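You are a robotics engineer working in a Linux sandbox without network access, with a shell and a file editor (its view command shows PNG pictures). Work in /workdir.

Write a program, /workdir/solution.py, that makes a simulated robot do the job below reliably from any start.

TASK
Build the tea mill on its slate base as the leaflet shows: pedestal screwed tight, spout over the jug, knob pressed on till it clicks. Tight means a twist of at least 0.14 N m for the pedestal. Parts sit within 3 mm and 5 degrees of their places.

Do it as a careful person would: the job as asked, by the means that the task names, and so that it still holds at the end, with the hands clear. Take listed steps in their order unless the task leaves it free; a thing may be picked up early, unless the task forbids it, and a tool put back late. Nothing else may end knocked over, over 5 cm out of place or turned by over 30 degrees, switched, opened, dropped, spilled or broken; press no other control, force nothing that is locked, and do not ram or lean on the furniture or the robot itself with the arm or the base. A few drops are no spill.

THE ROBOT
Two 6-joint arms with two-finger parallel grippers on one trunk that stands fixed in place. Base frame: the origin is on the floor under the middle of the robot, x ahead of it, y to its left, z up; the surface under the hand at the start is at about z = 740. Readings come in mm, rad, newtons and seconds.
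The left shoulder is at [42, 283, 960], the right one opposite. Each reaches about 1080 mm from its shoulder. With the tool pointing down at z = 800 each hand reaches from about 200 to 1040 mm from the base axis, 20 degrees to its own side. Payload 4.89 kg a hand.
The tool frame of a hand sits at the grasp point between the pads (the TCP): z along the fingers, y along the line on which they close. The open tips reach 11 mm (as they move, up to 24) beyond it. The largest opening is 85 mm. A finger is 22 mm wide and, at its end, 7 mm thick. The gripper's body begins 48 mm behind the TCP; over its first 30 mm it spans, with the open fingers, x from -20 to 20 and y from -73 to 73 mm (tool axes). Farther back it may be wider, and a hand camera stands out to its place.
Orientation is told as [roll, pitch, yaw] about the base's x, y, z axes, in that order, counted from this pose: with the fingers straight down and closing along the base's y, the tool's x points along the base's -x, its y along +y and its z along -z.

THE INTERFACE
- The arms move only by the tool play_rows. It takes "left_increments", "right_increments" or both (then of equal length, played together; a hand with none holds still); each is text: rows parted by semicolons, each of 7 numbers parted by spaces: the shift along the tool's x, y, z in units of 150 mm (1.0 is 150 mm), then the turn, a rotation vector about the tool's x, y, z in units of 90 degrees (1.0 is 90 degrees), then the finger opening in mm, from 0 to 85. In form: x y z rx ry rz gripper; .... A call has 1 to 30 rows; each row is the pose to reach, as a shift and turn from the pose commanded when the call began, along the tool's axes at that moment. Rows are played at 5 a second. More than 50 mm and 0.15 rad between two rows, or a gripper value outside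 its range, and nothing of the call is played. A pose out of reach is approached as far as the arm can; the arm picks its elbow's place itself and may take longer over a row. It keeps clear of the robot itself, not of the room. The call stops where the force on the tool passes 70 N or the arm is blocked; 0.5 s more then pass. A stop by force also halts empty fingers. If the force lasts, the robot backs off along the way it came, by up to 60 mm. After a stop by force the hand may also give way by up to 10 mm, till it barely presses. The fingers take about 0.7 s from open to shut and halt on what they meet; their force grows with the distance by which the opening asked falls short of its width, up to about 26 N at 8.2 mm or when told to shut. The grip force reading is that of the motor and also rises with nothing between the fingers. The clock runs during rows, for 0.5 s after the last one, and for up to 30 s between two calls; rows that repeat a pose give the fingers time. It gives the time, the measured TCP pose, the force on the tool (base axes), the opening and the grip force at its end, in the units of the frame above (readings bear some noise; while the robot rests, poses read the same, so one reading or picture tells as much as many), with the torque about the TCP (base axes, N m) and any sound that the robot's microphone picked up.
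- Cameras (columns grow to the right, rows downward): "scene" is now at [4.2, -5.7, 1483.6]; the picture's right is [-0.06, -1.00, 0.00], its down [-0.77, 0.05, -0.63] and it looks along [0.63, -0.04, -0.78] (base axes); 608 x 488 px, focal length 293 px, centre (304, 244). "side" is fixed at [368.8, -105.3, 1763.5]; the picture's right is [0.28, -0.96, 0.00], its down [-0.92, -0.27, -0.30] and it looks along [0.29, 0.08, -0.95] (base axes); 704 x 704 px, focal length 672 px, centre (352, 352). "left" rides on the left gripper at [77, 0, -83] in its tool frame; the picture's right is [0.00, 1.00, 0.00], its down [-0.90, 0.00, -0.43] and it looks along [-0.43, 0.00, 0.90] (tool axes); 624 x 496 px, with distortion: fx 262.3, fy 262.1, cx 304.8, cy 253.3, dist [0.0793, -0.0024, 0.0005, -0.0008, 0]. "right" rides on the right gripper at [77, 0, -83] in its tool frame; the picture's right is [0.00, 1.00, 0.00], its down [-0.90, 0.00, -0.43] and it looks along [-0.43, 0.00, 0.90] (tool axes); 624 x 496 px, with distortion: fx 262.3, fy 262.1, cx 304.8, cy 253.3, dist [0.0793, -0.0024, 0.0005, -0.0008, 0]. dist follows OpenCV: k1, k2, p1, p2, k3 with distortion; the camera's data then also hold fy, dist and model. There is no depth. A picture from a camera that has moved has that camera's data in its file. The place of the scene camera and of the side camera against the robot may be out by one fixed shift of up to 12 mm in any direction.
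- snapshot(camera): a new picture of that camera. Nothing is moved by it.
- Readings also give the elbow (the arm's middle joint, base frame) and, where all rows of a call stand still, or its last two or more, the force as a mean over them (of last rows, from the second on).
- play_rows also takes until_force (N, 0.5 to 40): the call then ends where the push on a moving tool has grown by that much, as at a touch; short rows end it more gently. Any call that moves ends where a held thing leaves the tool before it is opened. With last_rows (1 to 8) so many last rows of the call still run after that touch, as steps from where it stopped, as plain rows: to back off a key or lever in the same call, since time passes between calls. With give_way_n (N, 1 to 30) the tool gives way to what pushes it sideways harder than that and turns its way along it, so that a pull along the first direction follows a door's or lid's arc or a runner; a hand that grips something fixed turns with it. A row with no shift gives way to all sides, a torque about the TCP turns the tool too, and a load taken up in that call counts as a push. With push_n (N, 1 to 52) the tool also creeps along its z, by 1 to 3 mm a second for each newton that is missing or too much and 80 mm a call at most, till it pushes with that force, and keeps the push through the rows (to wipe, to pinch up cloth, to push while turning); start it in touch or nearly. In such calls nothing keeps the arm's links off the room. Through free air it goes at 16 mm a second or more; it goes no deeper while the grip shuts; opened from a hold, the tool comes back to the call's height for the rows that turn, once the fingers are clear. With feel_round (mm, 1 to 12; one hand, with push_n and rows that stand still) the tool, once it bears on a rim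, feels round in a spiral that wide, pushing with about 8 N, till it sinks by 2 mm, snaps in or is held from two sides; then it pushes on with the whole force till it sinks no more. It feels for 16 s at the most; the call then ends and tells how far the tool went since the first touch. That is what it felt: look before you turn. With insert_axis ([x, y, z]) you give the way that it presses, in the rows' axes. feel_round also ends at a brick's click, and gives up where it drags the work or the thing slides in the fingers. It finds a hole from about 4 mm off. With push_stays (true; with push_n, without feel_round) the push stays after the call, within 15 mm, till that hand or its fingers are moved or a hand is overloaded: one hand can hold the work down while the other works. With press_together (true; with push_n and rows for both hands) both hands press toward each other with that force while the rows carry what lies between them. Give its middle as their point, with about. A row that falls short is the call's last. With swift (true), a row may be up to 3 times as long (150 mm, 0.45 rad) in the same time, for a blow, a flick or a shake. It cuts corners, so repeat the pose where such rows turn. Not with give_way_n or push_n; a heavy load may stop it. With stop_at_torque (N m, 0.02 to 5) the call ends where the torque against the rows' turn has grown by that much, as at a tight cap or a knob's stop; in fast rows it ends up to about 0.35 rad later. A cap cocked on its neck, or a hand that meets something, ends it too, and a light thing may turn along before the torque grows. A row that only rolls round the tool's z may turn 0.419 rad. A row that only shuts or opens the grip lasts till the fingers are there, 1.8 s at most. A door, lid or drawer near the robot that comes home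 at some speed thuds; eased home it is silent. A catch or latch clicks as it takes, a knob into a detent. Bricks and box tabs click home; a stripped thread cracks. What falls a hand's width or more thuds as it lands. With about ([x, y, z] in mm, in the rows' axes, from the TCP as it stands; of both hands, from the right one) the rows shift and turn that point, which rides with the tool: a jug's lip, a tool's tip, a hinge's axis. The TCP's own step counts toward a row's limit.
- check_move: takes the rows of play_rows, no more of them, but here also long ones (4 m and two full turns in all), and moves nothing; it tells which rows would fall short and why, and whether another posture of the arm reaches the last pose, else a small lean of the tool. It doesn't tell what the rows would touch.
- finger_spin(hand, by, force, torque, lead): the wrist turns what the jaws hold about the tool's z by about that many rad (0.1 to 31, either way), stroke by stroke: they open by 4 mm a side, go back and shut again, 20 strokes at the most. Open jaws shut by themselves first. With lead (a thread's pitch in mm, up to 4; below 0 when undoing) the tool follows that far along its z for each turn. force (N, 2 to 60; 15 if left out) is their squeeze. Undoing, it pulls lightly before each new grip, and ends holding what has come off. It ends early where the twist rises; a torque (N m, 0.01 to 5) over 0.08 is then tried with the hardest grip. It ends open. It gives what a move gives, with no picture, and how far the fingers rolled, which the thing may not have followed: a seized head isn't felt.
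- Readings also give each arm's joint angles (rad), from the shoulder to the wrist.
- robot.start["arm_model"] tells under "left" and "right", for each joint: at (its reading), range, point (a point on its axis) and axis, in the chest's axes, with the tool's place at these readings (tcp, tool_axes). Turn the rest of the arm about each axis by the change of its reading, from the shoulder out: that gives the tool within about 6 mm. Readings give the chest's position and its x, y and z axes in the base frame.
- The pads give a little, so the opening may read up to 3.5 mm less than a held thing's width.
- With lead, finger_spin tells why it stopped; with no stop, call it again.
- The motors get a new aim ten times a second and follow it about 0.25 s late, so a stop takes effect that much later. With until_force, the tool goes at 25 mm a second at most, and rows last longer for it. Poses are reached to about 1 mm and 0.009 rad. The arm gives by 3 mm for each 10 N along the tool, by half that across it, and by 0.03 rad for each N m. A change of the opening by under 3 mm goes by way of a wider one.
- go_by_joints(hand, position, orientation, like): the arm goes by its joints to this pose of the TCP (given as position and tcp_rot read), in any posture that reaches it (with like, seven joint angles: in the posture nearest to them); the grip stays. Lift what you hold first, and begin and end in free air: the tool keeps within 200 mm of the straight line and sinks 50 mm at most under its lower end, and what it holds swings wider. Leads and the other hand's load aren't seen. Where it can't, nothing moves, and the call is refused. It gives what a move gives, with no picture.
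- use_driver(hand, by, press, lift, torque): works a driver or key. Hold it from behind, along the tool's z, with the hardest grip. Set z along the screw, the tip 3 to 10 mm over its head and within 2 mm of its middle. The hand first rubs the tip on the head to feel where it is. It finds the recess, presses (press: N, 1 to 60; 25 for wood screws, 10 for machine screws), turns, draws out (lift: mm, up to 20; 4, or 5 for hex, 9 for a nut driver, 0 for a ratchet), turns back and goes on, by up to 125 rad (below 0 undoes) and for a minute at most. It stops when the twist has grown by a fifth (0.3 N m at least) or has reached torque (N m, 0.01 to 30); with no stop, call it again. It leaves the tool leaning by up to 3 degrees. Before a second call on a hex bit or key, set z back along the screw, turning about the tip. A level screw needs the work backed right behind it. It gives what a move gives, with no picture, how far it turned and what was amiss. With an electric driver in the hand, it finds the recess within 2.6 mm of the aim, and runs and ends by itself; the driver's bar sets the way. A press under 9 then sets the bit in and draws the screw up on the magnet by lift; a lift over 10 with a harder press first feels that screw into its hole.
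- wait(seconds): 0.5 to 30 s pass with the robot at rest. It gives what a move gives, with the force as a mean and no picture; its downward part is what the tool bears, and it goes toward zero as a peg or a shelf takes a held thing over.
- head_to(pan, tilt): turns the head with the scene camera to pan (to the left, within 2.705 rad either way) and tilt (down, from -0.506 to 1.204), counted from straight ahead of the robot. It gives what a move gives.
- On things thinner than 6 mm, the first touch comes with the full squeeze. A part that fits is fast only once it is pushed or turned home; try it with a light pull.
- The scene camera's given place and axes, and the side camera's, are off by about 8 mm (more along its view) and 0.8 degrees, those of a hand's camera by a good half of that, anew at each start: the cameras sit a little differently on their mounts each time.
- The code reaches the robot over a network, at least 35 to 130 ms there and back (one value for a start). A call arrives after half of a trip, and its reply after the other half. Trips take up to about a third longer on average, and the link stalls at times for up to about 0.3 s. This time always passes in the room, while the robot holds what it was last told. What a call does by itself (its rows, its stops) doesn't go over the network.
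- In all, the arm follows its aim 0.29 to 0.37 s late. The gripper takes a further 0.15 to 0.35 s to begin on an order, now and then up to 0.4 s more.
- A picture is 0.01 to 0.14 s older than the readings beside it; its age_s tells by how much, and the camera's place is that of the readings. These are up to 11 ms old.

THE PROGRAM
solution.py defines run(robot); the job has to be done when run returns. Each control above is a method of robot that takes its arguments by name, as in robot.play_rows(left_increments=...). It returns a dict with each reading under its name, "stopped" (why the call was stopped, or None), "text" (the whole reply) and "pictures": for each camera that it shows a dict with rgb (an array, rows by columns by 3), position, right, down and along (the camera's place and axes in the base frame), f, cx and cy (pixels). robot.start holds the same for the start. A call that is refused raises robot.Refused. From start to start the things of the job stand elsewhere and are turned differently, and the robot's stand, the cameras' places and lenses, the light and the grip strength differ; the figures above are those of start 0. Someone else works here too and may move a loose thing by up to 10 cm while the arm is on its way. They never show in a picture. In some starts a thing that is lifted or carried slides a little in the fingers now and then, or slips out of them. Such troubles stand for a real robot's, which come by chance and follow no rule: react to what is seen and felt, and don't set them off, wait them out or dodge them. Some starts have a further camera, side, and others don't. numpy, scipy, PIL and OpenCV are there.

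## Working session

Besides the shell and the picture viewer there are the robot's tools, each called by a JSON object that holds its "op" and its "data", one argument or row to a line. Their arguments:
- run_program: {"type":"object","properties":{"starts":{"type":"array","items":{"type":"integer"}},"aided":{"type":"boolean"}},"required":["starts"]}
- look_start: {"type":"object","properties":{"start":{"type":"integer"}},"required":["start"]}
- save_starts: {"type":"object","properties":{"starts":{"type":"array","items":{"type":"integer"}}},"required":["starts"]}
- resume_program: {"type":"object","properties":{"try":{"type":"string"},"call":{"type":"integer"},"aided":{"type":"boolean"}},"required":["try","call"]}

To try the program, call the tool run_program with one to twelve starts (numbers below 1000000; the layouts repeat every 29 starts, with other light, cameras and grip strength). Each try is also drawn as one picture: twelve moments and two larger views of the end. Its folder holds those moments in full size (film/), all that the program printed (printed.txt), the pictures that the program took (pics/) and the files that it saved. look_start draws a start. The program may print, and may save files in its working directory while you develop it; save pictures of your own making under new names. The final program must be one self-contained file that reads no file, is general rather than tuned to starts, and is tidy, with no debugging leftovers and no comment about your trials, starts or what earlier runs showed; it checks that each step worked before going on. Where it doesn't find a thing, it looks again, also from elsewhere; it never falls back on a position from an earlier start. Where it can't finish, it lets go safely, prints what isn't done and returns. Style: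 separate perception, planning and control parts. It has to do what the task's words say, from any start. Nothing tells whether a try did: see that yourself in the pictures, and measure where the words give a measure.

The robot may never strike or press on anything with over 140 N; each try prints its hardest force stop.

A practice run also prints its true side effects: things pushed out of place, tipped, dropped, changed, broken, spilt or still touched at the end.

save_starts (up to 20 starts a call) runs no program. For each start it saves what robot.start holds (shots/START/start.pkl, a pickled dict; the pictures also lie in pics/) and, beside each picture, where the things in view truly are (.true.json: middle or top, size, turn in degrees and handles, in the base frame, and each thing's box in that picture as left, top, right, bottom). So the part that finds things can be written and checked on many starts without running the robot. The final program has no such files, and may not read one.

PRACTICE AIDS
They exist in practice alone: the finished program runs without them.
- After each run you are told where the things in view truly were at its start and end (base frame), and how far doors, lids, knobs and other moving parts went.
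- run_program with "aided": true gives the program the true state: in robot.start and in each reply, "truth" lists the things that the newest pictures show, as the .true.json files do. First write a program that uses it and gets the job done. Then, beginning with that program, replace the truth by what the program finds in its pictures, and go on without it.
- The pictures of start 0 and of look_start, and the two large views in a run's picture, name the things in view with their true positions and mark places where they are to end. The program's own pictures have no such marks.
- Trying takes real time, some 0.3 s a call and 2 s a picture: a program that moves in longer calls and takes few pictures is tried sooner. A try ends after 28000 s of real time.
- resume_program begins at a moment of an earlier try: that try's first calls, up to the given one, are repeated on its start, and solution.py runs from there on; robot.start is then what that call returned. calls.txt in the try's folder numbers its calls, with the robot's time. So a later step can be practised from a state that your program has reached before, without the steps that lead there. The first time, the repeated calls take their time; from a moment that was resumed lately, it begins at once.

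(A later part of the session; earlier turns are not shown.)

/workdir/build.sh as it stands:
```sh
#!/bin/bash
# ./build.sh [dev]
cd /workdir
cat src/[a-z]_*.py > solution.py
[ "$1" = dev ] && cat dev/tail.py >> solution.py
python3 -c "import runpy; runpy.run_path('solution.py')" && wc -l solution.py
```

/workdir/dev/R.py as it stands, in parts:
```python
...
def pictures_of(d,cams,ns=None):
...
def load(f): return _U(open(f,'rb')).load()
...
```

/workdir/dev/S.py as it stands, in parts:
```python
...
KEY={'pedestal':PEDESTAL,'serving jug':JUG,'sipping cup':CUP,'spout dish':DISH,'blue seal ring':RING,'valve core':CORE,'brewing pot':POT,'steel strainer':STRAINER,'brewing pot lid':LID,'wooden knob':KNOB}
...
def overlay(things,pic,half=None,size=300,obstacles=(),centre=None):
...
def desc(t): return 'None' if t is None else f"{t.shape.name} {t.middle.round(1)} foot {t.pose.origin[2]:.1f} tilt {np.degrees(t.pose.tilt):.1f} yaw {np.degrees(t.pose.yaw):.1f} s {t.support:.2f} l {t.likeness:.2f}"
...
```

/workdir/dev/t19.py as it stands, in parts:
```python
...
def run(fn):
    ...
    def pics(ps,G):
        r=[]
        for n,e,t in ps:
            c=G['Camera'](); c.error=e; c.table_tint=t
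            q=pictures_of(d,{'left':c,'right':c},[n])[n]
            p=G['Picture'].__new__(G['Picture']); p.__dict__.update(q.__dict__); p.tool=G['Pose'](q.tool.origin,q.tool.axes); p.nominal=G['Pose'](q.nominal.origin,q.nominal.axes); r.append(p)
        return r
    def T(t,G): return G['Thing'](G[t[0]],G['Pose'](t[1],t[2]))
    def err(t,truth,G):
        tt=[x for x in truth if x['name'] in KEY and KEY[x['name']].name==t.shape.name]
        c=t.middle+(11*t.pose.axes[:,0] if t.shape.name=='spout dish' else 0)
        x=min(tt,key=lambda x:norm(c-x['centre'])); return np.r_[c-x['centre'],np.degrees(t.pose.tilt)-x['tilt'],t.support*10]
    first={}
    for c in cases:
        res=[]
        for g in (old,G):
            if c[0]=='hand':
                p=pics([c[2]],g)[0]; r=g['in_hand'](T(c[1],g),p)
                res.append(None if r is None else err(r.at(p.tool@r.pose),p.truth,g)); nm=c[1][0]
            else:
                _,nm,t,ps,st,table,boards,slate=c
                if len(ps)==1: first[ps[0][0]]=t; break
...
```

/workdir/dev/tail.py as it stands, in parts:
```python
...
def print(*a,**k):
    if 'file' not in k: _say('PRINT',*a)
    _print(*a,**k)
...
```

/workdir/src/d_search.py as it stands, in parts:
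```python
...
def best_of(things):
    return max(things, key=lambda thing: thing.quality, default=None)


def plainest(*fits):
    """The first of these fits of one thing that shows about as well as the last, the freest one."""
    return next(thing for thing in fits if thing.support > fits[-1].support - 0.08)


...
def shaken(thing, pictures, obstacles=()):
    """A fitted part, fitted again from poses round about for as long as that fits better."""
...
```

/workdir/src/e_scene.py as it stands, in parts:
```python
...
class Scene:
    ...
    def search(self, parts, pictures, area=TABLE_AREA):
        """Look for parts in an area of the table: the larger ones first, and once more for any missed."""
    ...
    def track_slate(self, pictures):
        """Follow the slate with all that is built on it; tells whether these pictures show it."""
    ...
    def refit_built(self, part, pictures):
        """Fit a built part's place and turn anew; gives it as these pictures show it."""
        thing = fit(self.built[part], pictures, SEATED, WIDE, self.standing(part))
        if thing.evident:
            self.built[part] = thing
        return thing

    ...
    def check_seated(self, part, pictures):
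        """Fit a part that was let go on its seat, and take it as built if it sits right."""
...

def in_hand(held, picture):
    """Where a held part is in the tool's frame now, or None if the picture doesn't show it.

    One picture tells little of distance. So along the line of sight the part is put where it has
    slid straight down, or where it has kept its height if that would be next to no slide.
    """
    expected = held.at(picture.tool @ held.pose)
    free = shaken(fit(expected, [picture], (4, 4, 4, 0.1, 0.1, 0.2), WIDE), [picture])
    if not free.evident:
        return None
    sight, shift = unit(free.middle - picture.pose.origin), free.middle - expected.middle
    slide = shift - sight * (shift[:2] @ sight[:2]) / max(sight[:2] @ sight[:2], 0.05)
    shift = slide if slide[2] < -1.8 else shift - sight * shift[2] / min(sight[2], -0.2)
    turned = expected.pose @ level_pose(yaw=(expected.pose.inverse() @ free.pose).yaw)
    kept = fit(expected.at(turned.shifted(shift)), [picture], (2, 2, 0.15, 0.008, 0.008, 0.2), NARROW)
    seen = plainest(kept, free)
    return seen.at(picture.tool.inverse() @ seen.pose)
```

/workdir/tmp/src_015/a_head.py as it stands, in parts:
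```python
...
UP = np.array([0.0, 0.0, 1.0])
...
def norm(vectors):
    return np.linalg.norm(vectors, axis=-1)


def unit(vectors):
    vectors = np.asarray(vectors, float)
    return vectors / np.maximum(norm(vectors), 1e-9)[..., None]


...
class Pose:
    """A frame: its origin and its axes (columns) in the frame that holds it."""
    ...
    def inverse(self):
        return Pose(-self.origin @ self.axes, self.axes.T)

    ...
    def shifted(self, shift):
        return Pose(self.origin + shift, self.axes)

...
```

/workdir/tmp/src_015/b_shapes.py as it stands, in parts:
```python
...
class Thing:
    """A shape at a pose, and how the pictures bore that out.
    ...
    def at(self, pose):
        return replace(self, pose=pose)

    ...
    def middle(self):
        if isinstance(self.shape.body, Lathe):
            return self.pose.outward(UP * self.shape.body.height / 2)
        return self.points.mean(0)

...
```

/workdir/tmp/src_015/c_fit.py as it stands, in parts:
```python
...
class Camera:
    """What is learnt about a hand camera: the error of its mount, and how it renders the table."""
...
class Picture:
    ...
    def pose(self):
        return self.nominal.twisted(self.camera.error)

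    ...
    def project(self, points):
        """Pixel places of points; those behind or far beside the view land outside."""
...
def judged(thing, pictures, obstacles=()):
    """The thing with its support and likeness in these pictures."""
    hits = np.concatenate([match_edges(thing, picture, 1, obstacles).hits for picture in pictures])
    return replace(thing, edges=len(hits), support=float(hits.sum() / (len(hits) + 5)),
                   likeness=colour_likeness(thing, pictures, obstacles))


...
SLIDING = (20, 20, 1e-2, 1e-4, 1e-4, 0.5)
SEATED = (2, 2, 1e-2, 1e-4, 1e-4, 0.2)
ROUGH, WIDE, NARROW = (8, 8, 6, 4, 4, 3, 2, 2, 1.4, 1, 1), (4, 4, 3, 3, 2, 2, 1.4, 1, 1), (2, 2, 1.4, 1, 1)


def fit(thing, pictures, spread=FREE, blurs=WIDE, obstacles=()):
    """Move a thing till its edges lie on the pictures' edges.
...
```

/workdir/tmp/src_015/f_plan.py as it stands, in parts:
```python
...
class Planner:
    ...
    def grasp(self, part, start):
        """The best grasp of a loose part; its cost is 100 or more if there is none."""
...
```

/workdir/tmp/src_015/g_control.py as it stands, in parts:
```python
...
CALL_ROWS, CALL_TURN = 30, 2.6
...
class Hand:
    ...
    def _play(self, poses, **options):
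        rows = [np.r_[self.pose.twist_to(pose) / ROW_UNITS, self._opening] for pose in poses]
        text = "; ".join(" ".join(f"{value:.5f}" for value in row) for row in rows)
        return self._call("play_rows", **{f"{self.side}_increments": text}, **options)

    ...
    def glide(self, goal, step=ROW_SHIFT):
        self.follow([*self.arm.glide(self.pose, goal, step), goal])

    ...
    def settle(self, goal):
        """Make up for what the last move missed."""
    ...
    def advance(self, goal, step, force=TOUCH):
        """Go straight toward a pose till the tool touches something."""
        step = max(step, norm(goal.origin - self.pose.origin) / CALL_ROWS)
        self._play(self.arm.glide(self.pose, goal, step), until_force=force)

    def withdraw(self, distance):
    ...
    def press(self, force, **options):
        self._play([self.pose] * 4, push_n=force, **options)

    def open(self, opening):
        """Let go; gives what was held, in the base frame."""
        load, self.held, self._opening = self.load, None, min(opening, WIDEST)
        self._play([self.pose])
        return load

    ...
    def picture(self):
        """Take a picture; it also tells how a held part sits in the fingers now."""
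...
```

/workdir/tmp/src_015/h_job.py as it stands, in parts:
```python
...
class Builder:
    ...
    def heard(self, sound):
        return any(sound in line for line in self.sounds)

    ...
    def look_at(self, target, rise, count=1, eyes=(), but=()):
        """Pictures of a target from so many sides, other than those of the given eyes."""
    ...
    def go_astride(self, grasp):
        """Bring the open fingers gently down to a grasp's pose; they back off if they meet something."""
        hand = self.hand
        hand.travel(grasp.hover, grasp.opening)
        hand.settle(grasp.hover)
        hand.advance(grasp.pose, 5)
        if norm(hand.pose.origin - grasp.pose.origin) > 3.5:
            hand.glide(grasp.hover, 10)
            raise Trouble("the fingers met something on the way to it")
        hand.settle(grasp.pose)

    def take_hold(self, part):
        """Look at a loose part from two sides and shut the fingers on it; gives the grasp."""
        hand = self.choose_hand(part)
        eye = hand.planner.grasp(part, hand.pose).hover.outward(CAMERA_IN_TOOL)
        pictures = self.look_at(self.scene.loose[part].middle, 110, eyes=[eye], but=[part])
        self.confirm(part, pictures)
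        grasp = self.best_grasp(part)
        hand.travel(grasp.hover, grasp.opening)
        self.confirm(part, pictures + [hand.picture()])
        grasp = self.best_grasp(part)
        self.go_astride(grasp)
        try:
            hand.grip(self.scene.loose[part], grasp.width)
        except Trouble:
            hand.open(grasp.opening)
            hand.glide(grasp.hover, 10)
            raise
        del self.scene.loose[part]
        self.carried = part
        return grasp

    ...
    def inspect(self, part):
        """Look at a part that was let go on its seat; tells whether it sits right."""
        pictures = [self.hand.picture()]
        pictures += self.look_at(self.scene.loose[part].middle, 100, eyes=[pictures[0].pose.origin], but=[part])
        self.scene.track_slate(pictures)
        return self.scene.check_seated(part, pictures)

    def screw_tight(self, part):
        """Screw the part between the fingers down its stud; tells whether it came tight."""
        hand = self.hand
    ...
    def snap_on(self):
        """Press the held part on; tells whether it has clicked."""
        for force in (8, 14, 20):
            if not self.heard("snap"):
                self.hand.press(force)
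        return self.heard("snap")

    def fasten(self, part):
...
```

```bash
cd /workdir && export OMP_NUM_THREADS=1; sed -i 's/p.__dict__.update(q.__dict__);/p.__dict__.update(q.__dict__); p.n=n;/' dev/t19.py; time python3 dev/t19.py; cat tmp/c1.txt | tail -2
```

```text
start59 hand 224 POT [0.6 0.2 0.2 0.5 7.7] [1.  0.9 1.4 0.5 8.8]
start60 refit 133 cup 2 None None
start60 hand 212 RING [-0.3 -0.3 -1.7  0.2  7.4] [-0.3 -0.3 -1.7  0.2  7.3]
start60 refit 322 knob [ 1.2 -0.9 -0.2  0.   8.3] [ 1.2 -0.9 -0.2  0.   8.3]
start61 hand 219 CORE [-4.8 -1.6  6.9  8.9  6.9] [-4.8 -1.6  6.9  8.9  6.9]
start61 hand 221 CORE [-0.6  0.5  1.9 -3.2  6.6] [-3.6 -0.8  8.4 -8.5  5.9]
start61 hand 223 CORE [-0.7  0.7  1.6 -2.7  6.5] [-0.6  0.7  1.6 -2.7  6.5]
start61 hand 324 KNOB [ 1.3 -2.9 -2.2  0.7  7.6] [ 0.7 -1.1  0.7  0.2  7.2]
start61 hand 329 KNOB [ 0.7 -1.8 -2.2 -0.7  7.5] [ 0.8 -1.8 -2.2 -0.7  7.5]
start61 hand 338 KNOB [ 0.6 -2.2 -2.8  0.3  7.3] [ 0.6 -2.3 -2.8  0.3  7.5]
start65 hand 61 JUG [ 0.6 -0.8  1.2  0.3  7.7] [ 0.5 -0.4  1.1  0.2  8.2]
start65 hand 63 JUG [ 1.6 -0.   1.1 -0.8  8.6] [ 1.6 -0.   1.1 -0.7  8.6]
start65 hand 168 CUP [ 1.2 -0.7 -1.   0.4  8.1] [ 1.2 -0.7 -1.   0.4  8.1]
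start65 hand 210 RING [ 1.5  0.1 -0.9  0.4  7.5] [ 1.5  0.1 -0.9  0.4  7.6]
start65 refit 224 valve core [-3.8 -2.5 -2.8 19.5  6.5] [ 0.6  0.4 -0.3  0.   7.1]
start65 hand 253 CORE [-3.4  0.7  3.1  5.8  6.3] [-3.4  0.7  3.1  5.8  6.3]
start65 hand 255 CORE [-0.2 -0.3 -0.1  3.8  5.7] [-0.2 -0.3 -0.1  3.8  5.7]
start65 hand 257 CORE [-1.5 -0.9  2.1  2.7  5.9] [ 0.4 -0.6  0.2 -3.7  5.2]
start65 hand 259 CORE [ 0.1 -0.2 -0.9 -0.4  5.8] [-1.9 -0.8  1.6 -2.8  5.3]
start67 hand 103 JUG [ 0.3 -1.3 -0.9  0.2  8.4] [-0.2 -0.6  0.1  0.2  9.3]
start67 hand 256 CORE [-1.1 -0.7 -2.4  1.2  7.4] [ 0.1  0.4 -0.9  0.3  6.6]
start67 hand 283 POT [ 1.3 -0.8  0.  -1.7  7.6] [ 1.3 -0.7  0.  -0.6  8.8]
0 60 [0.8, 0.54]
1 91 [1.07, 1.09]
The tea mill is built.
runs/015_start20 354 354 42
real	5m45.215s
user	5m36.071s
sys	0m6.985s
```

```bash
cd /workdir && export OMP_NUM_THREADS=1; cat dev/mont.py; cat > dev/t20.py <<'EOF'
from R import *
ims=[]
for s in (61,65,67,59,60,20):
    d,cases=pickle.load(open(f'tmp/cases_015_start{s}.pkl','rb'))
    cs=[c for c in cases if c[0]=='hand' and c[1][0]==sys.argv[1]]
    c=cs[0] if s!=65 or len(cs)<4 else cs[3]
    n,e,t=c[2]; cam=Camera(); cam.error=e; cam.table_tint=t
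    p=pictures_of(d,{'left':cam,'right':cam},[n])[n]
    sh=globals()[c[1][0]]
    th=Thing(sh,p.tool@Pose(c[1][1],c[1][2]))
    ctr=p.project(th.middle[None])[0]
    ims+=[overlay([],p,42,330,centre=ctr),overlay([th],p,42,330,centre=ctr)]
    print(s,n,desc(judged(th,[p])),[ (x['centre'],x['tilt']) for x in p.truth if KEY.get(x['name']) is sh])
cv2.imwrite('tmp/a.png',np.vstack([np.hstack(ims[i:i+4]) for i in (0,4,8)]))
EOF
python3 dev/t20.py CORE
```

```text
import sys,cv2,numpy as np,glob
def mont(ims,out,cols=3,scale=1,labels=None):
    ims=[cv2.resize(i,None,fx=scale,fy=scale,interpolation=cv2.INTER_CUBIC if scale>1 else cv2.INTER_AREA) if scale!=1 else i.copy() for i in ims]
    h=max(i.shape[0] for i in ims); w=max(i.shape[1] for i in ims)
    rows=(len(ims)+cols-1)//cols
    M=np.zeros((rows*h,cols*w,3),np.uint8)
    for k,i in enumerate(ims):
        if i.ndim==2: i=cv2.cvtColor(i,cv2.COLOR_GRAY2BGR)
        y,x=k//cols*h,k%cols*w
        M[y:y+i.shape[0],x:x+i.shape[1]]=i
        if labels: cv2.putText(M,str(labels[k]),(x+3,y+14),0,.45,(0,255,255),1)
    cv2.imwrite(out,M)
if __name__=='__main__':
    out,cols,scale=sys.argv[1],int(sys.argv[2]),float(sys.argv[3])
    fs=sys.argv[4:]
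    mont([cv2.imread(f) for f in fs],out,cols,scale,[f.split('/')[-1] for f in fs])
61 219 valve core [547.7  -7.2 881.9] foot 868.9 tilt 0.3 yaw 14.7 s 0.51 l 0.92 [([547.0, -7.0, 882.0], 0)]
65 253 valve core [580.1  99.2 882.9] foot 869.9 tilt 0.4 yaw 153.2 s 0.46 l 0.89 [([581.0, 99.0, 883.0], 0)]
67 256 valve core [427.2 128.  880.1] foot 867.1 tilt 0.3 yaw -14.9 s 0.71 l 0.92 [([427.0, 128.0, 881.0], 0)]
59 199 valve core [ 547.5 -104.7  883.3] foot 870.3 tilt 0.3 yaw 0.0 s 0.62 l 0.87 [([548.0, -105.0, 883.0], 0)]
60 242 valve core [672.5  81.4 881.3] foot 868.3 tilt 0.2 yaw -30.1 s 0.61 l 0.93 [([673.0, 82.0, 881.0], 0)]
20 236 valve core [470.5  27.1 881.7] foot 868.7 tilt 0.2 yaw -45.2 s 0.50 l 0.86 [([470.0, 27.0, 882.0], 0)]
```

View /workdir/tmp/a.png

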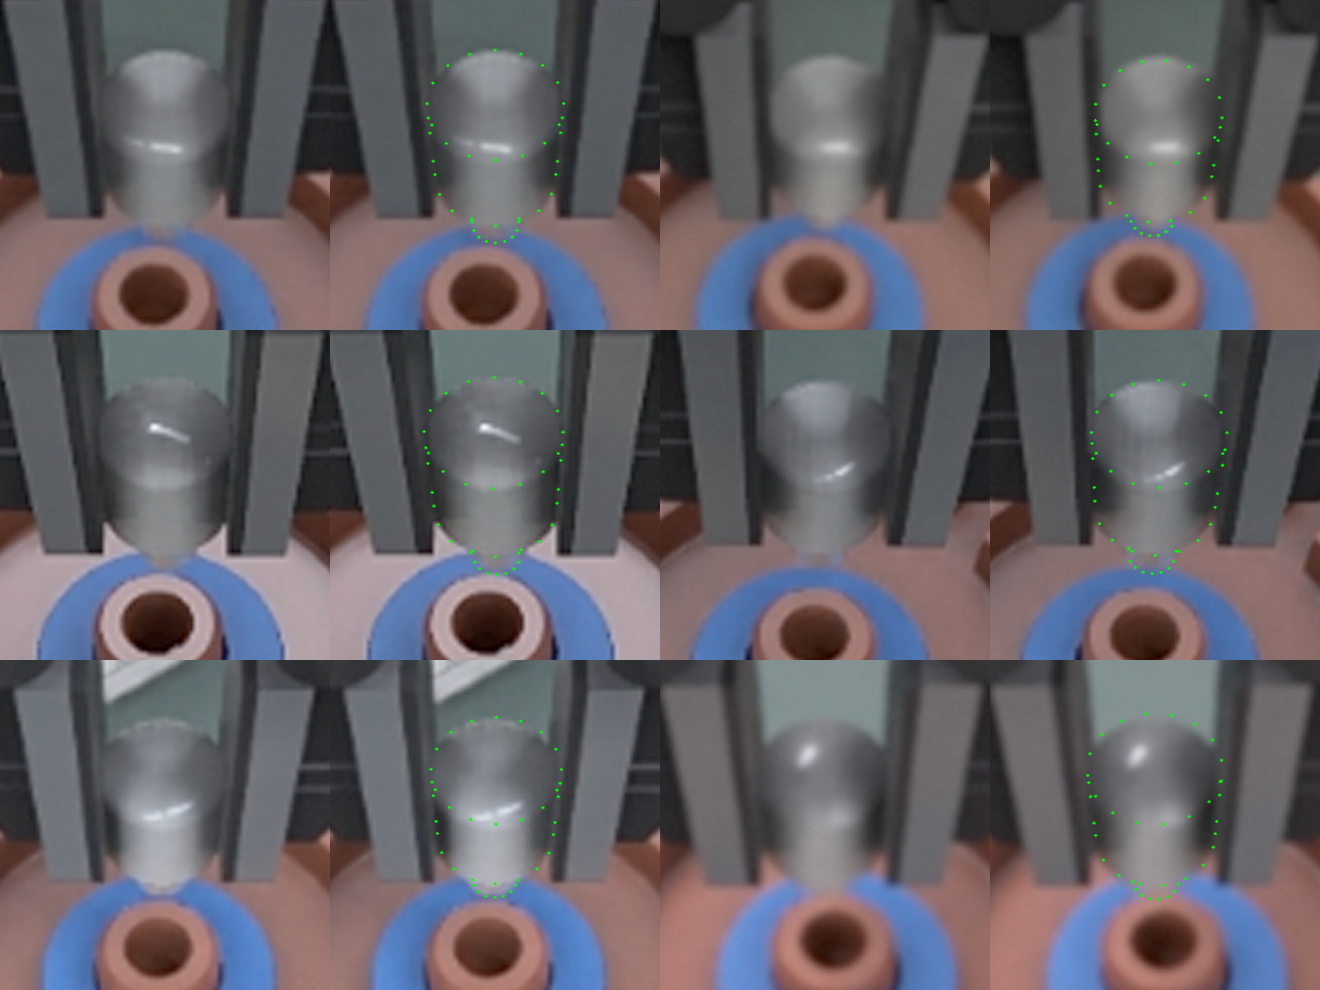

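```bash
cd /workdir && export OMP_NUM_THREADS=1; python3 - <<'EOF'
s=open('src/e_scene.py').read()
a=s.index('def in_hand(')
s=s[:a]+'''def in_hand(held, picture):
    """Where a held part is in the tool's frame now, or None if the picture doesn't show it.

    One picture tells little of distance. So along the line of sight the part is put where it has
    slid straight down, or where it has kept its height if that would be next to no slide.
    """
    expected = held.at(picture.tool @ held.pose)
    free = shaken(fit(expected, [picture], (4, 4, 4, 0.1, 0.1, 0.2), WIDE), [picture])
    if not free.evident:
        return None
    slid = best_of(fit(expected.at(expected.pose.shifted(-UP * drop)), [picture], GRIPPED, NARROW)
                   for drop in (0, 2.5, 5, 7.5))
    sight, shift = unit(slid.middle - picture.pose.origin), slid.middle - expected.middle
    along = (shift[:2] @ sight[:2]) / max(sight[:2] @ sight[:2], 0.05)
    if shift[2] - along * sight[2] > -1.8:
        along = shift[2] / min(sight[2], -0.2)
    slid = fit(slid.at(slid.pose.shifted(-sight * along)), [picture], GRIPPED, NARROW)
    seen = plainest(slid, free)
    return seen.at(picture.tool.inverse() @ seen.pose)


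'''
open('src/e_scene.py','w').write(s)
s=open('src/c_fit.py').read()
s=s.replace("SEATED = (2, 2, 1e-2, 1e-4, 1e-4, 0.2)\n","SEATED = (2, 2, 1e-2, 1e-4, 1e-4, 0.2)\nGRIPPED = (1, 1, 0.15, 0.008, 0.008, 0.2)\n")
open('src/c_fit.py','w').write(s)
s=open('src/d_search.py').read()
s=s.replace("    return next(thing for thing in fits if thing.support > fits[-1].support - 0.08)\n","    margin = 1.5 / np.sqrt(fits[-1].edges + 5)\n    return next(thing for thing in fits if thing.support > fits[-1].support - margin)\n")
open('src/d_search.py','w').write(s)
EOF
sed -i "s/    for c in cases:/    for c in cases:\n        if c[0] not in sys.argv: continue/" dev/t19.py
(python3 dev/t19.py refit > tmp/c2.txt 2>&1 &) ; time python3 dev/t19.py hand 2>&1 | grep -v Warn; sleep 20; cat tmp/c2.txt
```

```text
  for k in (0,1): o=out[out[:,0]==k]; print(k,len(o),np.sqrt((o[:,1:]**2).mean(0)).round(2).tolist())
  ret = um.true_divide(
start60 hand 212 RING [-0.3 -0.3 -1.7  0.2  7.4] [-0.3 -0.3 -1.7  0.3  7.4]
start61 hand 219 CORE [-4.8 -1.6  6.9  8.9  6.9] [ 0.1  0.2 -0.1  0.4  5.9]
start61 hand 221 CORE [-0.6  0.5  1.9 -3.2  6.6] [-4.3 -1.1  8.4 -8.5  6.2]
start61 hand 223 CORE [-0.7  0.7  1.6 -2.7  6.5] [-0.6  0.7  1.6 -2.7  6.4]
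start61 hand 324 KNOB [ 1.3 -2.9 -2.2  0.7  7.6] [ 0.7 -1.1  0.8  0.1  7.1]
start61 hand 329 KNOB [ 0.7 -1.8 -2.2 -0.7  7.5] [ 0.7 -1.8 -2.2 -0.8  7.2]
start61 hand 338 KNOB [ 0.6 -2.2 -2.8  0.3  7.3] [ 0.6 -2.3 -2.8  0.3  7.2]
start65 hand 61 JUG [ 0.6 -0.8  1.2  0.3  7.7] [ 0.5 -0.   0.9  0.2  8.4]
start65 hand 63 JUG [ 1.6 -0.   1.1 -0.8  8.6] [ 1.6 -0.1  1.1 -0.6  8.7]
start65 hand 168 CUP [ 1.2 -0.7 -1.   0.4  8.1] [ 1.2 -0.7 -1.   0.6  8.1]
start65 hand 210 RING [ 1.5  0.1 -0.9  0.4  7.5] [ 1.5  0.1 -0.9  0.4  7.5]
start65 hand 233 CORE [-0.1 -0.4 -1.1 -1.4  6.3] [ -2.3  -0.2  -2.7 -19.9   4.9]
start65 hand 253 CORE [-3.4  0.7  3.1  5.8  6.3] [-0.2 -0.2 -0.1  0.4  5. ]
start65 hand 255 CORE [-0.2 -0.3 -0.1  3.8  5.7] [-3.3  0.9  2.6 -5.7  5. ]
start65 hand 257 CORE [-1.5 -0.9  2.1  2.7  5.9] [ 0.5 -0.6  0.2 -3.8  5.3]
start65 hand 259 CORE [ 0.1 -0.2 -0.9 -0.4  5.8] [-2.  -0.8  1.6 -2.8  5.4]
start65 hand 384 LID [-0.6 -0.1 -1.2  0.4  7.6] [-0.6 -0.2 -1.4  0.1  7.7]
start67 hand 103 JUG [ 0.3 -1.3 -0.9  0.2  8.4] [ 0.3 -1.3 -0.9  0.3  8.4]
start67 hand 256 CORE [-1.1 -0.7 -2.4  1.2  7.4] [ 0.1  0.3 -0.9  0.3  6.7]
start67 hand 283 POT [ 1.3 -0.8  0.  -1.7  7.6] [ 1.5 -0.9  0.  -1.2  8.5]
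0 0 [nan, nan]
1 109 [1.01, 0.98]
real	3m13.729s
user	3m0.309s
sys	0m8.453s
```

```bash
cd /workdir && cat tmp/c2.txt | grep -v Warn; python3 - <<'EOF'
s=open('src/g_control.py').read()
s=s.replace('''        """Go straight toward a pose till the tool touches something."""
        step = max(step, norm(goal.origin - self.pose.origin) / CALL_ROWS)
        self._play(self.arm.glide(self.pose, goal, step), until_force=force)
''','''        """Go straight toward a pose till the tool touches something; tells whether it did."""
        step = max(step, norm(goal.origin - self.pose.origin) / CALL_ROWS)
        return bool(self._play(self.arm.glide(self.pose, goal, step), until_force=force))
''')
open('src/g_control.py','w').write(s)
s=open('src/h_job.py').read()
s=s.replace('''        hand.advance(grasp.pose, 5)
        if norm(hand.pose.origin - grasp.pose.origin) > 3.5:
''','''        if hand.advance(grasp.pose, 5) and norm(hand.pose.origin - grasp.pose.origin) > 3.5:
''')
s=s.replace('''        """Look at a loose part from two sides and shut the fingers on it; gives the grasp."""''','''        """Look at a loose part from three sides and shut the fingers on it; gives the grasp."""''')
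s=s.replace("pictures = self.look_at(self.scene.loose[part].middle, 110, eyes=[eye], but=[part])","pictures = self.look_at(self.scene.loose[part].middle, 110, 2, [eye], [part])")
s=s.replace('''        self.scene.track_slate(pictures)
        return self.scene.check_seated(part, pictures)
''','''        self.scene.track_slate(pictures)
        if part.base:
            self.scene.refit_built(part.base, pictures)
        return self.scene.check_seated(part, pictures)
''')
s=s.replace('''        """Press the held part on; tells whether it has clicked."""
        for force in (8, 14, 20):
            if not self.heard("snap"):
                self.hand.press(force)
        return self.heard("snap")
''','''        """Press the held part on till it clicks, then centre it over the stud; tells whether it clicked."""
        hand = self.hand
        for force in (8, 14, 20):
            if not self.heard("snap"):
                hand.press(force)
        if self.heard("snap"):
            hand.settle(hand.pose.shifted((self.scene.stud - hand.load.middle) * [1, 1, 0]))
        return self.heard("snap")
''')
open('src/h_job.py','w').write(s)
EOF
./build.sh dev
```

```text
  for k in (0,1): o=out[out[:,0]==k]; print(k,len(o),np.sqrt((o[:,1:]**2).mean(0)).round(2).tolist())
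  ret = um.true_divide(
start20 refit 182 spout dish [-0.2  0.   0.5  0.   6.4] [-0.1  0.5  1.9  0.   7. ]
start60 refit 133 cup 2 None None
start60 refit 322 knob [ 1.2 -0.9 -0.2  0.   8.3] [ 1.2 -0.9 -0.2  0.   8.3]
start65 refit 224 valve core [-3.8 -2.5 -2.8 19.5  6.5] [ 0.6  0.4 -0.3  0.   7.1]
0 72 [0.77, 0.57]
1 0 [nan, nan]
2246 solution.py
```

```bash
cd /workdir && sed -i 's|margin = 1.5 / np.sqrt(fits\[-1\].edges + 5)|margin = 0.05 + 1 / np.sqrt(fits[-1].edges + 5)|' src/d_search.py && ./build.sh dev && cat > dev/sum.py <<'EOF'
"summary of runs: final true offsets from the slate and troubles"
import sys,glob,pickle,re,numpy as np
for d in sorted(glob.glob(f'/workdir/runs/{sys.argv[1]}_start*')):
    print('==',d[14:])
    try: L=open(d+'/log.txt').read().split('\n')
    except OSError: continue
    for l in L:
        if re.search(r'PRINT|cpu|TURN|SCAN|search_above|CHECK False|REFUSED|feel_round|SET DOWN',l) and not l.startswith('[0 '): print('  ',l[:170])
    worst=[]
    for l in L:
        m=re.search(r'(refit True|in hand).*?\] (?:dtilt.*?gap \S+ )?',l); e=re.search(r'err \[(.*?)\]',l)
        if m and e:
            v=np.array(e.group(1).split(),float)
            if np.linalg.norm(v)>2.5: print('   BIG',l[:190])
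EOF
```

```text
2246 solution.py
```

{"op": "run_program", "data": {
  "starts": [96,97,98,100,101,102,103,104],
  "aided": true
}}

```text
start 96: the program ran to its end; ended at 1023 s after 400 calls; force stops 0; side effects: none; picture: runs/016_start96/film.png
truly, at the start (base frame, mm): slate base middle [484.0, 76.0, 756.0], turned -33.0 degrees; spout dish middle [437.0, -128.0, 755.0], turned 6.0 degrees; blue seal ring middle [850.0, 298.0, 744.0], turned 61.0 degrees; valve core middle [666.0, 127.0, 753.0], turned 68.0 degrees; brewing pot middle [424.0, 369.0, 769.0], turned -32.0 degrees; steel strainer middle [534.0, 502.0, 755.0], turned -17.0 degrees; brewing pot lid middle [646.0, 266.0, 759.0], turned 75.0 degrees; serving jug middle [630.0, -118.0, 776.0], turned 139.0 degrees; sipping cup middle [726.0, -11.0, 758.0], turned 42.0 degrees; sipping cup middle [645.0, -234.0, 766.0], turned -79.0 degrees; pedestal middle [729.0, 316.0, 780.0], turned 150.0 degrees; wooden knob middle [643.0, -321.0, 750.0], turned 26.0 degrees; mill ware board middle [630.0, -180.0, 744.0], turned -90.0 degrees; mill parts board middle [630.0, 320.0, 750.0], turned -90.0 degrees
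truly, at the end (base frame, mm): slate base middle [482.0, 78.0, 756.0], turned -33.0 degrees; spout dish middle [436.0, 124.0, 832.0], turned -33.0 degrees; blue seal ring middle [426.0, 129.0, 833.0], turned 35.0 degrees; valve core middle [427.0, 130.0, 849.0], turned 72.0 degrees; brewing pot middle [427.0, 130.0, 866.0], turned -58.0 degrees; steel strainer middle [427.0, 130.0, 889.0], turned -58.0 degrees; brewing pot lid middle [427.0, 130.0, 909.0], turned 64.0 degrees; serving jug middle [491.0, 87.0, 784.0], turned 153.0 degrees; sipping cup middle [574.0, 61.0, 774.0], turned 116.0 degrees; sipping cup middle [535.0, 0.0, 774.0], turned -33.0 degrees; pedestal middle [426.0, 129.0, 792.0], turned 128.0 degrees; wooden knob middle [427.0, 130.0, 922.0], turned 74.0 degrees
The tea mill is built.

start 97: the program ran to its end; ended at 965 s after 367 calls; force stops 0; side effects: none; picture: runs/016_start97/film.png
truly, at the start (base frame, mm): slate base middle [635.0, -80.0, 756.0], turned -90.0 degrees; spout dish middle [608.0, -483.0, 755.0], turned -72.0 degrees; blue seal ring middle [418.0, 140.0, 744.0], turned -5.0 degrees; valve core middle [742.0, 50.0, 753.0], turned -173.0 degrees; brewing pot middle [908.0, 179.0, 769.0], turned 77.0 degrees; steel strainer middle [686.0, 156.0, 763.0], turned 167.0 degrees; brewing pot lid middle [523.0, 338.0, 751.0], turned 147.0 degrees; serving jug middle [793.0, -116.0, 768.0], turned 14.0 degrees; sipping cup middle [732.0, -250.0, 766.0], turned -178.0 degrees; sipping cup middle [829.0, -462.0, 758.0], turned -42.0 degrees; pedestal middle [591.0, 90.0, 780.0], turned -92.0 degrees; wooden knob middle [471.0, -291.0, 750.0], turned -85.0 degrees; mill ware board middle [680.0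, -330.0, 744.0], turned -90.0 degrees; mill parts board middle [680.0, 170.0, 750.0], turned -90.0 degrees; tea mill leaflet middle [966.0, -143.0, 873.0], turned -90.0 degrees
truly, at the end (base frame, mm): slate base middle [635.0, -80.0, 756.0], turned -90.0 degrees; spout dish middle [647.0, -16.0, 832.0], turned -92.0 degrees; blue seal ring middle [648.0, -6.0, 833.0], turned -5.0 degrees; valve core middle [647.0, -4.0, 849.0], turned -173.0 degrees; brewing pot middle [649.0, -5.0, 866.0], turned 63.0 degrees; steel strainer middle [649.0, -5.0, 889.0], turned 152.0 degrees; brewing pot lid middle [649.0, -5.0, 909.0], turned 116.0 degrees; serving jug middle [646.0, -82.0, 784.0], turned 14.0 degrees; sipping cup middle [599.0, -168.0, 774.0], turned 122.0 degrees; sipping cup middle [672.0, -167.0, 774.0], turned 32.0 degrees; pedestal middle [647.0, -5.0, 792.0], turned -87.0 degrees; wooden knob middle [649.0, -5.0, 922.0], turned -55.0 degrees
The tea mill is built.

start 98: the program ran to its end; ended at 178 s after 66 calls; force stops 0; side effects: none; picture: runs/016_start98/film.png
truly, at the start (base frame, mm): slate base middle [406.0, -1.0, 756.0], turned 10.0 degrees; spout dish middle [485.0, -199.0, 763.0], turned -91.0 degrees; blue seal ring middle [549.0, 312.0, 752.0], turned 171.0 degrees; valve core middle [582.0, 75.0, 753.0], turned -32.0 degrees; brewing pot middle [381.0, 241.0, 769.0], turned 96.0 degrees; steel strainer middle [453.0, 432.0, 755.0], turned 108.0 degrees; brewing pot lid middle [687.0, 343.0, 759.0], turned -132.0 degrees; serving jug middle [570.0, -378.0, 766.0], turned -174.0 degrees; sipping cup middle [574.0, -191.0, 766.0], turned -72.0 degrees; sipping cup middle [684.0, -302.0, 766.0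], turned -137.0 degrees; pedestal middle [581.0, 411.0, 772.0], turned -64.0 degrees; wooden knob middle [379.0, -180.0, 750.0], turned -100.0 degrees; mill parts board middle [580.0, 270.0, 750.0], turned -90.0 degrees; mill ware board middle [583.0, -220.0, 744.0], turned -86.0 degrees; tea mill leaflet middle [868.0, -13.0, 873.0], turned -89.0 degrees
truly, at the end (base frame, mm): slate base middle [406.0, -1.0, 756.0], turned 10.0 degrees; spout dish middle [485.0, -199.0, 763.0], turned -91.0 degrees; blue seal ring middle [549.0, 312.0, 752.0], turned 171.0 degrees; valve core middle [582.0, 75.0, 753.0], turned -32.0 degrees; brewing pot middle [381.0, 241.0, 769.0], turned 96.0 degrees; steel strainer middle [453.0, 432.0, 755.0], turned 108.0 degrees; brewing pot lid middle [687.0, 343.0, 759.0], turned -132.0 degrees; serving jug middle [565.0, -384.0, 768.0], turned 23.0 degrees; sipping cup middle [574.0, -191.0, 766.0], turned -72.0 degrees; sipping cup middle [684.0, -302.0, 766.0], turned -137.0 degrees; pedestal middle [581.0, 411.0, 772.0], turned -64.0 degrees; wooden knob middle [379.0, -180.0, 750.0], turned -100.0 degrees; mill ware board middle [583.0, -220.0, 744.0], turned -86.0 degrees; blue work t-shirt middle [842.0, -683.0, 788.0]; folded blue work t-shirt middle [456.0, -709.0, 749.0], turned -91.0 degrees; folded blue work t-shirt middle [439.0, -714.0, 769.0], turned -89.0 degrees
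pedestal: there is no clear way for the arm
pedestal: there is no clear way for the arm
pedestal: there is no clear way for the arm
pedestal: there is no clear way for the arm
pedestal: there is no clear way for the arm
pedestal: there is no clear way for the arm
pedestal: there is no clear way for the arm
pedestal: there is no clear way for the arm
pedestal: there is no clear way for the arm
pedestal: there is no clear way for the arm
The job isn't done: the pedestal couldn't be brought into place.
The hand couldn't be cleared: there is no clear way for the arm.
Not fitted: pedestal, jug, cup 1, cup 2, spout dish, seal ring, valve core, pot, strainer, lid, knob

start 100: the program ran to its end; ended at 193 s after 68 calls; force stops 0; side effects: none; picture: runs/016_start100/film.png
truly, at the start (base frame, mm): slate base middle [510.0, -12.0, 756.0], turned -167.0 degrees; spout dish middle [440.0, -301.0, 761.0], turned -80.0 degrees; blue seal ring middle [418.0, 162.0, 744.0], turned 167.0 degrees; valve core middle [472.0, 310.0, 753.0], turned 81.0 degrees; brewing pot middle [611.0, 169.0, 777.0], turned -8.0 degrees; steel strainer middle [560.0, 318.0, 763.0], turned 114.0 degrees; brewing pot lid middle [762.0, 314.0, 758.0], turned -133.0 degrees; serving jug middle [715.0, -112.0, 768.0], turned 110.0 degrees; sipping cup middle [652.0, -239.0, 766.0], turned -1.0 degrees; sipping cup middle [721.0, -365.0, 762.0], turned 106.0 degrees; pedestal middle [706.0, 109.0, 772.0], turned -177.0 degrees; wooden knob middle [513.0, -198.0, 758.0], turned 11.0 degrees; mill parts board middle [632.0, 237.0, 750.0], turned -93.0 degrees; mill ware board middle [574.0, -308.0, 744.0], turned -105.0 degrees; tea mill leaflet middle [888.0, -93.0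, 873.0], turned -89.0 degrees
truly, at the end (base frame, mm): slate base middle [510.0, -12.0, 756.0], turned -167.0 degrees; spout dish middle [440.0, -301.0, 761.0], turned -80.0 degrees; blue seal ring middle [418.0, 162.0, 744.0], turned 167.0 degrees; valve core middle [472.0, 310.0, 753.0], turned 81.0 degrees; brewing pot middle [611.0, 169.0, 777.0], turned -8.0 degrees; steel strainer middle [560.0, 318.0, 763.0], turned 114.0 degrees; brewing pot lid middle [762.0, 314.0, 758.0], turned -133.0 degrees; serving jug middle [715.0, -112.0, 768.0], turned 110.0 degrees; sipping cup middle [652.0, -239.0, 766.0], turned -1.0 degrees; sipping cup middle [753.0, -366.0, 758.0], turned -87.0 degrees; pedestal middle [706.0, 109.0, 772.0], turned -177.0 degrees; wooden knob middle [513.0, -198.0, 758.0], turned 11.0 degrees; mill ware board middle [574.0, -308.0, 744.0], turned -105.0 degrees; blue work t-shirt middle [892.0, -733.0, 788.0]; tea mill leaflet middle [888.0, -93.0, 873.0], turned -89.0 degrees; white laundry tub middle [900.0, -755.0, 785.0], turned -90.0 degrees
pedestal: there is no clear way for the arm
pedestal: there is no clear way for the arm
pedestal: there is no clear way for the arm
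pedestal: there is no clear way for the arm
pedestal: there is no clear way for the arm
pedestal: there is no clear way for the arm
pedestal: there is no clear way for the arm
pedestal: there is no clear way for the arm
pedestal: there is no clear way for the arm
pedestal: there is no clear way for the arm
The job isn't done: the pedestal couldn't be brought into place.
The hand couldn't be cleared: there is no clear way for the arm.
Not fitted: pedestal, jug, cup 1, cup 2, spout dish, seal ring, valve core, pot, strainer, lid, knob

start 101: the program ran to its end; ended at 1136 s after 442 calls; force stops 0; side effects: none; picture: runs/016_start101/film.png
truly, at the start (base frame, mm): slate base middle [512.0, 61.0, 756.0], turned -2.0 degrees; spout dish middle [506.0, -189.0, 764.0], turned -20.0 degrees; blue seal ring middle [737.0, 277.0, 752.0], turned -91.0 degrees; valve core middle [602.0, 322.0, 761.0], turned -32.0 degrees; brewing pot middle [532.0, 235.0, 777.0], turned 81.0 degrees; steel strainer middle [702.0, 410.0, 763.0], turned 112.0 degrees; brewing pot lid middle [388.0, 301.0, 751.0], turned 23.0 degrees; serving jug middle [657.0, -227.0, 776.0], turned -97.0 degrees; sipping cup middle [629.0, -45.0, 761.0], turned 1.0 degrees; sipping cup middle [743.0, -310.0, 761.0], turned -148.0 degrees; pedestal middle [703.0, 17.0, 772.0], turned -81.0 degrees; wooden knob middle [680.0, 93.0, 750.0], turned -160.0 degrees; mill parts board middle [630.0, 320.0, 750.0], turned -90.0 degrees; mill ware board middle [627.0, -172.0, 744.0], turned -92.0 degrees
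truly, at the end (base frame, mm): slate base middle [512.0, 61.0, 756.0], turned -2.0 degrees; spout dish middle [449.0, 76.0, 832.0], turned -2.0 degrees; blue seal ring middle [438.0, 77.0, 833.0], turned -121.0 degrees; valve core middle [439.0, 77.0, 849.0], turned -62.0 degrees; brewing pot middle [437.0, 77.0, 866.0], turned 50.0 degrees; steel strainer middle [438.0, 76.0, 889.0], turned 65.0 degrees; brewing pot lid middle [437.0, 77.0, 909.0], turned -8.0 degrees; serving jug middle [515.0, 72.0, 784.0], turned -21.0 degrees; sipping cup middle [598.0, 21.0, 774.0], turned 151.0 degrees; sipping cup middle [602.0, 95.0, 774.0], turned 172.0 degrees; pedestal middle [438.0, 76.0, 792.0], turned -59.0 degrees; wooden knob middle [437.0, 77.0, 922.0], turned -177.0 degrees
The tea mill is built.

start 102: the program ran to its end; ended at 1172 s after 419 calls; force stops 0; side effects: none; picture: runs/016_start102/film.png
truly, at the start (base frame, mm): slate base middle [535.0, 70.0, 756.0], turned -90.0 degrees; spout dish middle [588.0, -129.0, 763.0], turned -90.0 degrees; blue seal ring middle [639.0, 350.0, 752.0], turned 28.0 degrees; valve core middle [488.0, 443.0, 753.0], turned 93.0 degrees; brewing pot middle [464.0, 374.0, 777.0], turned -23.0 degrees; steel strainer middle [759.0, 440.0, 755.0], turned 30.0 degrees; brewing pot lid middle [687.0, 171.0, 751.0], turned 3.0 degrees; serving jug middle [385.0, -132.0, 768.0], turned -82.0 degrees; sipping cup middle [397.0, -237.0, 758.0], turned -179.0 degrees; sipping cup middle [719.0, -325.0, 758.0], turned 157.0 degrees; pedestal middle [638.0, 275.0, 780.0], turned -107.0 degrees; wooden knob middle [667.0, -225.0, 758.0], turned 164.0 degrees; mill parts board middle [580.0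, 320.0, 750.0], turned -90.0 degrees; mill ware board middle [580.0, -180.0, 744.0], turned -90.0 degrees; tea mill leaflet middle [845.0, 84.0, 873.0], turned -93.0 degrees
truly, at the end (base frame, mm): slate base middle [535.0, 70.0, 756.0], turned -90.0 degrees; spout dish middle [548.0, 134.0, 832.0], turned -89.0 degrees; blue seal ring middle [548.0, 146.0, 833.0], turned -1.0 degrees; valve core middle [548.0, 145.0, 849.0], turned 80.0 degrees; brewing pot middle [548.0, 146.0, 866.0], turned -53.0 degrees; steel strainer middle [548.0, 147.0, 889.0], turned 117.0 degrees; brewing pot lid middle [549.0, 146.0, 909.0], turned 3.0 degrees; serving jug middle [547.0, 68.0, 784.0], turned -82.0 degrees; sipping cup middle [573.0, -19.0, 774.0], turned 151.0 degrees; sipping cup middle [498.0, -18.0, 774.0], turned 172.0 degrees; pedestal middle [547.0, 145.0, 792.0], turned -116.0 degrees; wooden knob middle [549.0, 146.0, 922.0], turned -166.0 degrees
strainer: it slipped out of the fingers
strainer: it isn't where it was
The tea mill is built.

start 103: the program ran to its end; ended at 1088 s after 429 calls; force stops 0; side effects: none; picture: runs/016_start103/film.png
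truly, at the start (base frame, mm): slate base middle [515.0, -53.0, 756.0], turned -178.0 degrees; spout dish middle [370.0, -268.0, 755.0], turned 128.0 degrees; blue seal ring middle [525.0, 304.0, 752.0], turned -84.0 degrees; valve core middle [710.0, 42.0, 753.0], turned -27.0 degrees; brewing pot middle [521.0, 394.0, 769.0], turned 131.0 degrees; steel strainer middle [433.0, 98.0, 755.0], turned 97.0 degrees; brewing pot lid middle [696.0, -93.0, 751.0], turned -83.0 degrees; serving jug middle [484.0, -220.0, 768.0], turned 79.0 degrees; sipping cup middle [802.0, -418.0, 758.0], turned -166.0 degrees; sipping cup middle [607.0, -292.0, 766.0], turned 138.0 degrees; pedestal middle [724.0, 97.0, 772.0], turned -172.0 degrees; wooden knob middle [684.0, -390.0, 750.0], turned -10.0 degrees; mill ware board middle [628.0, -250.0, 744.0], turned -94.0 degrees; mill parts board middle [630.0, 220.0, 750.0], turned -90.0 degrees
truly, at the end (base frame, mm): slate base middle [516.0, -53.0, 756.0], turned -178.0 degrees; spout dish middle [580.0, -62.0, 832.0], turned -178.0 degrees; blue seal ring middle [591.0, -61.0, 833.0], turned -113.0 degrees; valve core middle [591.0, -63.0, 849.0], turned -41.0 degrees; brewing pot middle [591.0, -62.0, 866.0], turned 87.0 degrees; steel strainer middle [591.0, -62.0, 889.0], turned 98.0 degrees; brewing pot lid middle [591.0, -63.0, 909.0], turned -82.0 degrees; serving jug middle [512.0, -65.0, 784.0], turned 92.0 degrees; sipping cup middle [425.0, -19.0, 774.0], turned -122.0 degrees; sipping cup middle [428.0, -92.0, 774.0], turned -132.0 degrees; pedestal middle [591.0, -63.0, 792.0], turned 179.0 degrees; wooden knob middle [591.0, -63.0, 922.0], turned 21.0 degrees
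jug: it isn't where it was
The tea mill is built.

start 104: the program ran to its end; ended at 935 s after 347 calls; force stops 0; side effects: none; picture: runs/016_start104/film.png
truly, at the start (base frame, mm): slate base middle [447.0, -10.0, 756.0], turned 162.0 degrees; spout dish middle [445.0, -257.0, 760.0], turned -104.0 degrees; blue seal ring middle [543.0, 246.0, 752.0], turned -173.0 degrees; valve core middle [415.0, 153.0, 753.0], turned 9.0 degrees; brewing pot middle [653.0, 275.0, 777.0], turned -122.0 degrees; steel strainer middle [685.0, -35.0, 755.0], turned 176.0 degrees; brewing pot lid middle [411.0, 273.0, 751.0], turned -75.0 degrees; serving jug middle [770.0, -342.0, 768.0], turned -112.0 degrees; sipping cup middle [649.0, -196.0, 766.0], turned -147.0 degrees; sipping cup middle [704.0, -446.0, 758.0], turned 75.0 degrees; pedestal middle [388.0, 365.0, 772.0], turned -18.0 degrees; wooden knob middle [560.0, -155.0, 750.0], turned 68.0 degrees; mill parts board middle [580.0, 220.0, 750.0], turned -90.0 degrees; mill ware board middle [580.0, -280.0, 744.0], turned -90.0 degrees; tea mill leaflet middle [838.0, -27.0, 873.0], turned -88.0 degrees
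truly, at the end (base frame, mm): slate base middle [447.0, -10.0, 756.0], turned 161.0 degrees; spout dish middle [504.0, -41.0, 832.0], turned 161.0 degrees; blue seal ring middle [515.0, -44.0, 833.0], turned 158.0 degrees; valve core middle [515.0, -45.0, 849.0], turned -5.0 degrees; brewing pot middle [515.0, -45.0, 866.0], turned -152.0 degrees; steel strainer middle [515.0, -46.0, 889.0], turned 176.0 degrees; brewing pot lid middle [514.0, -46.0, 909.0], turned -105.0 degrees; serving jug middle [441.0, -21.0, 784.0], turned -67.0 degrees; sipping cup middle [376.0, 52.0, 774.0], turned -87.0 degrees; sipping cup middle [353.0, -18.0, 774.0], turned -135.0 degrees; pedestal middle [515.0, -46.0, 792.0], turned -57.0 degrees; wooden knob middle [514.0, -46.0, 922.0], turned 84.0 degrees
The tea mill is built.
```

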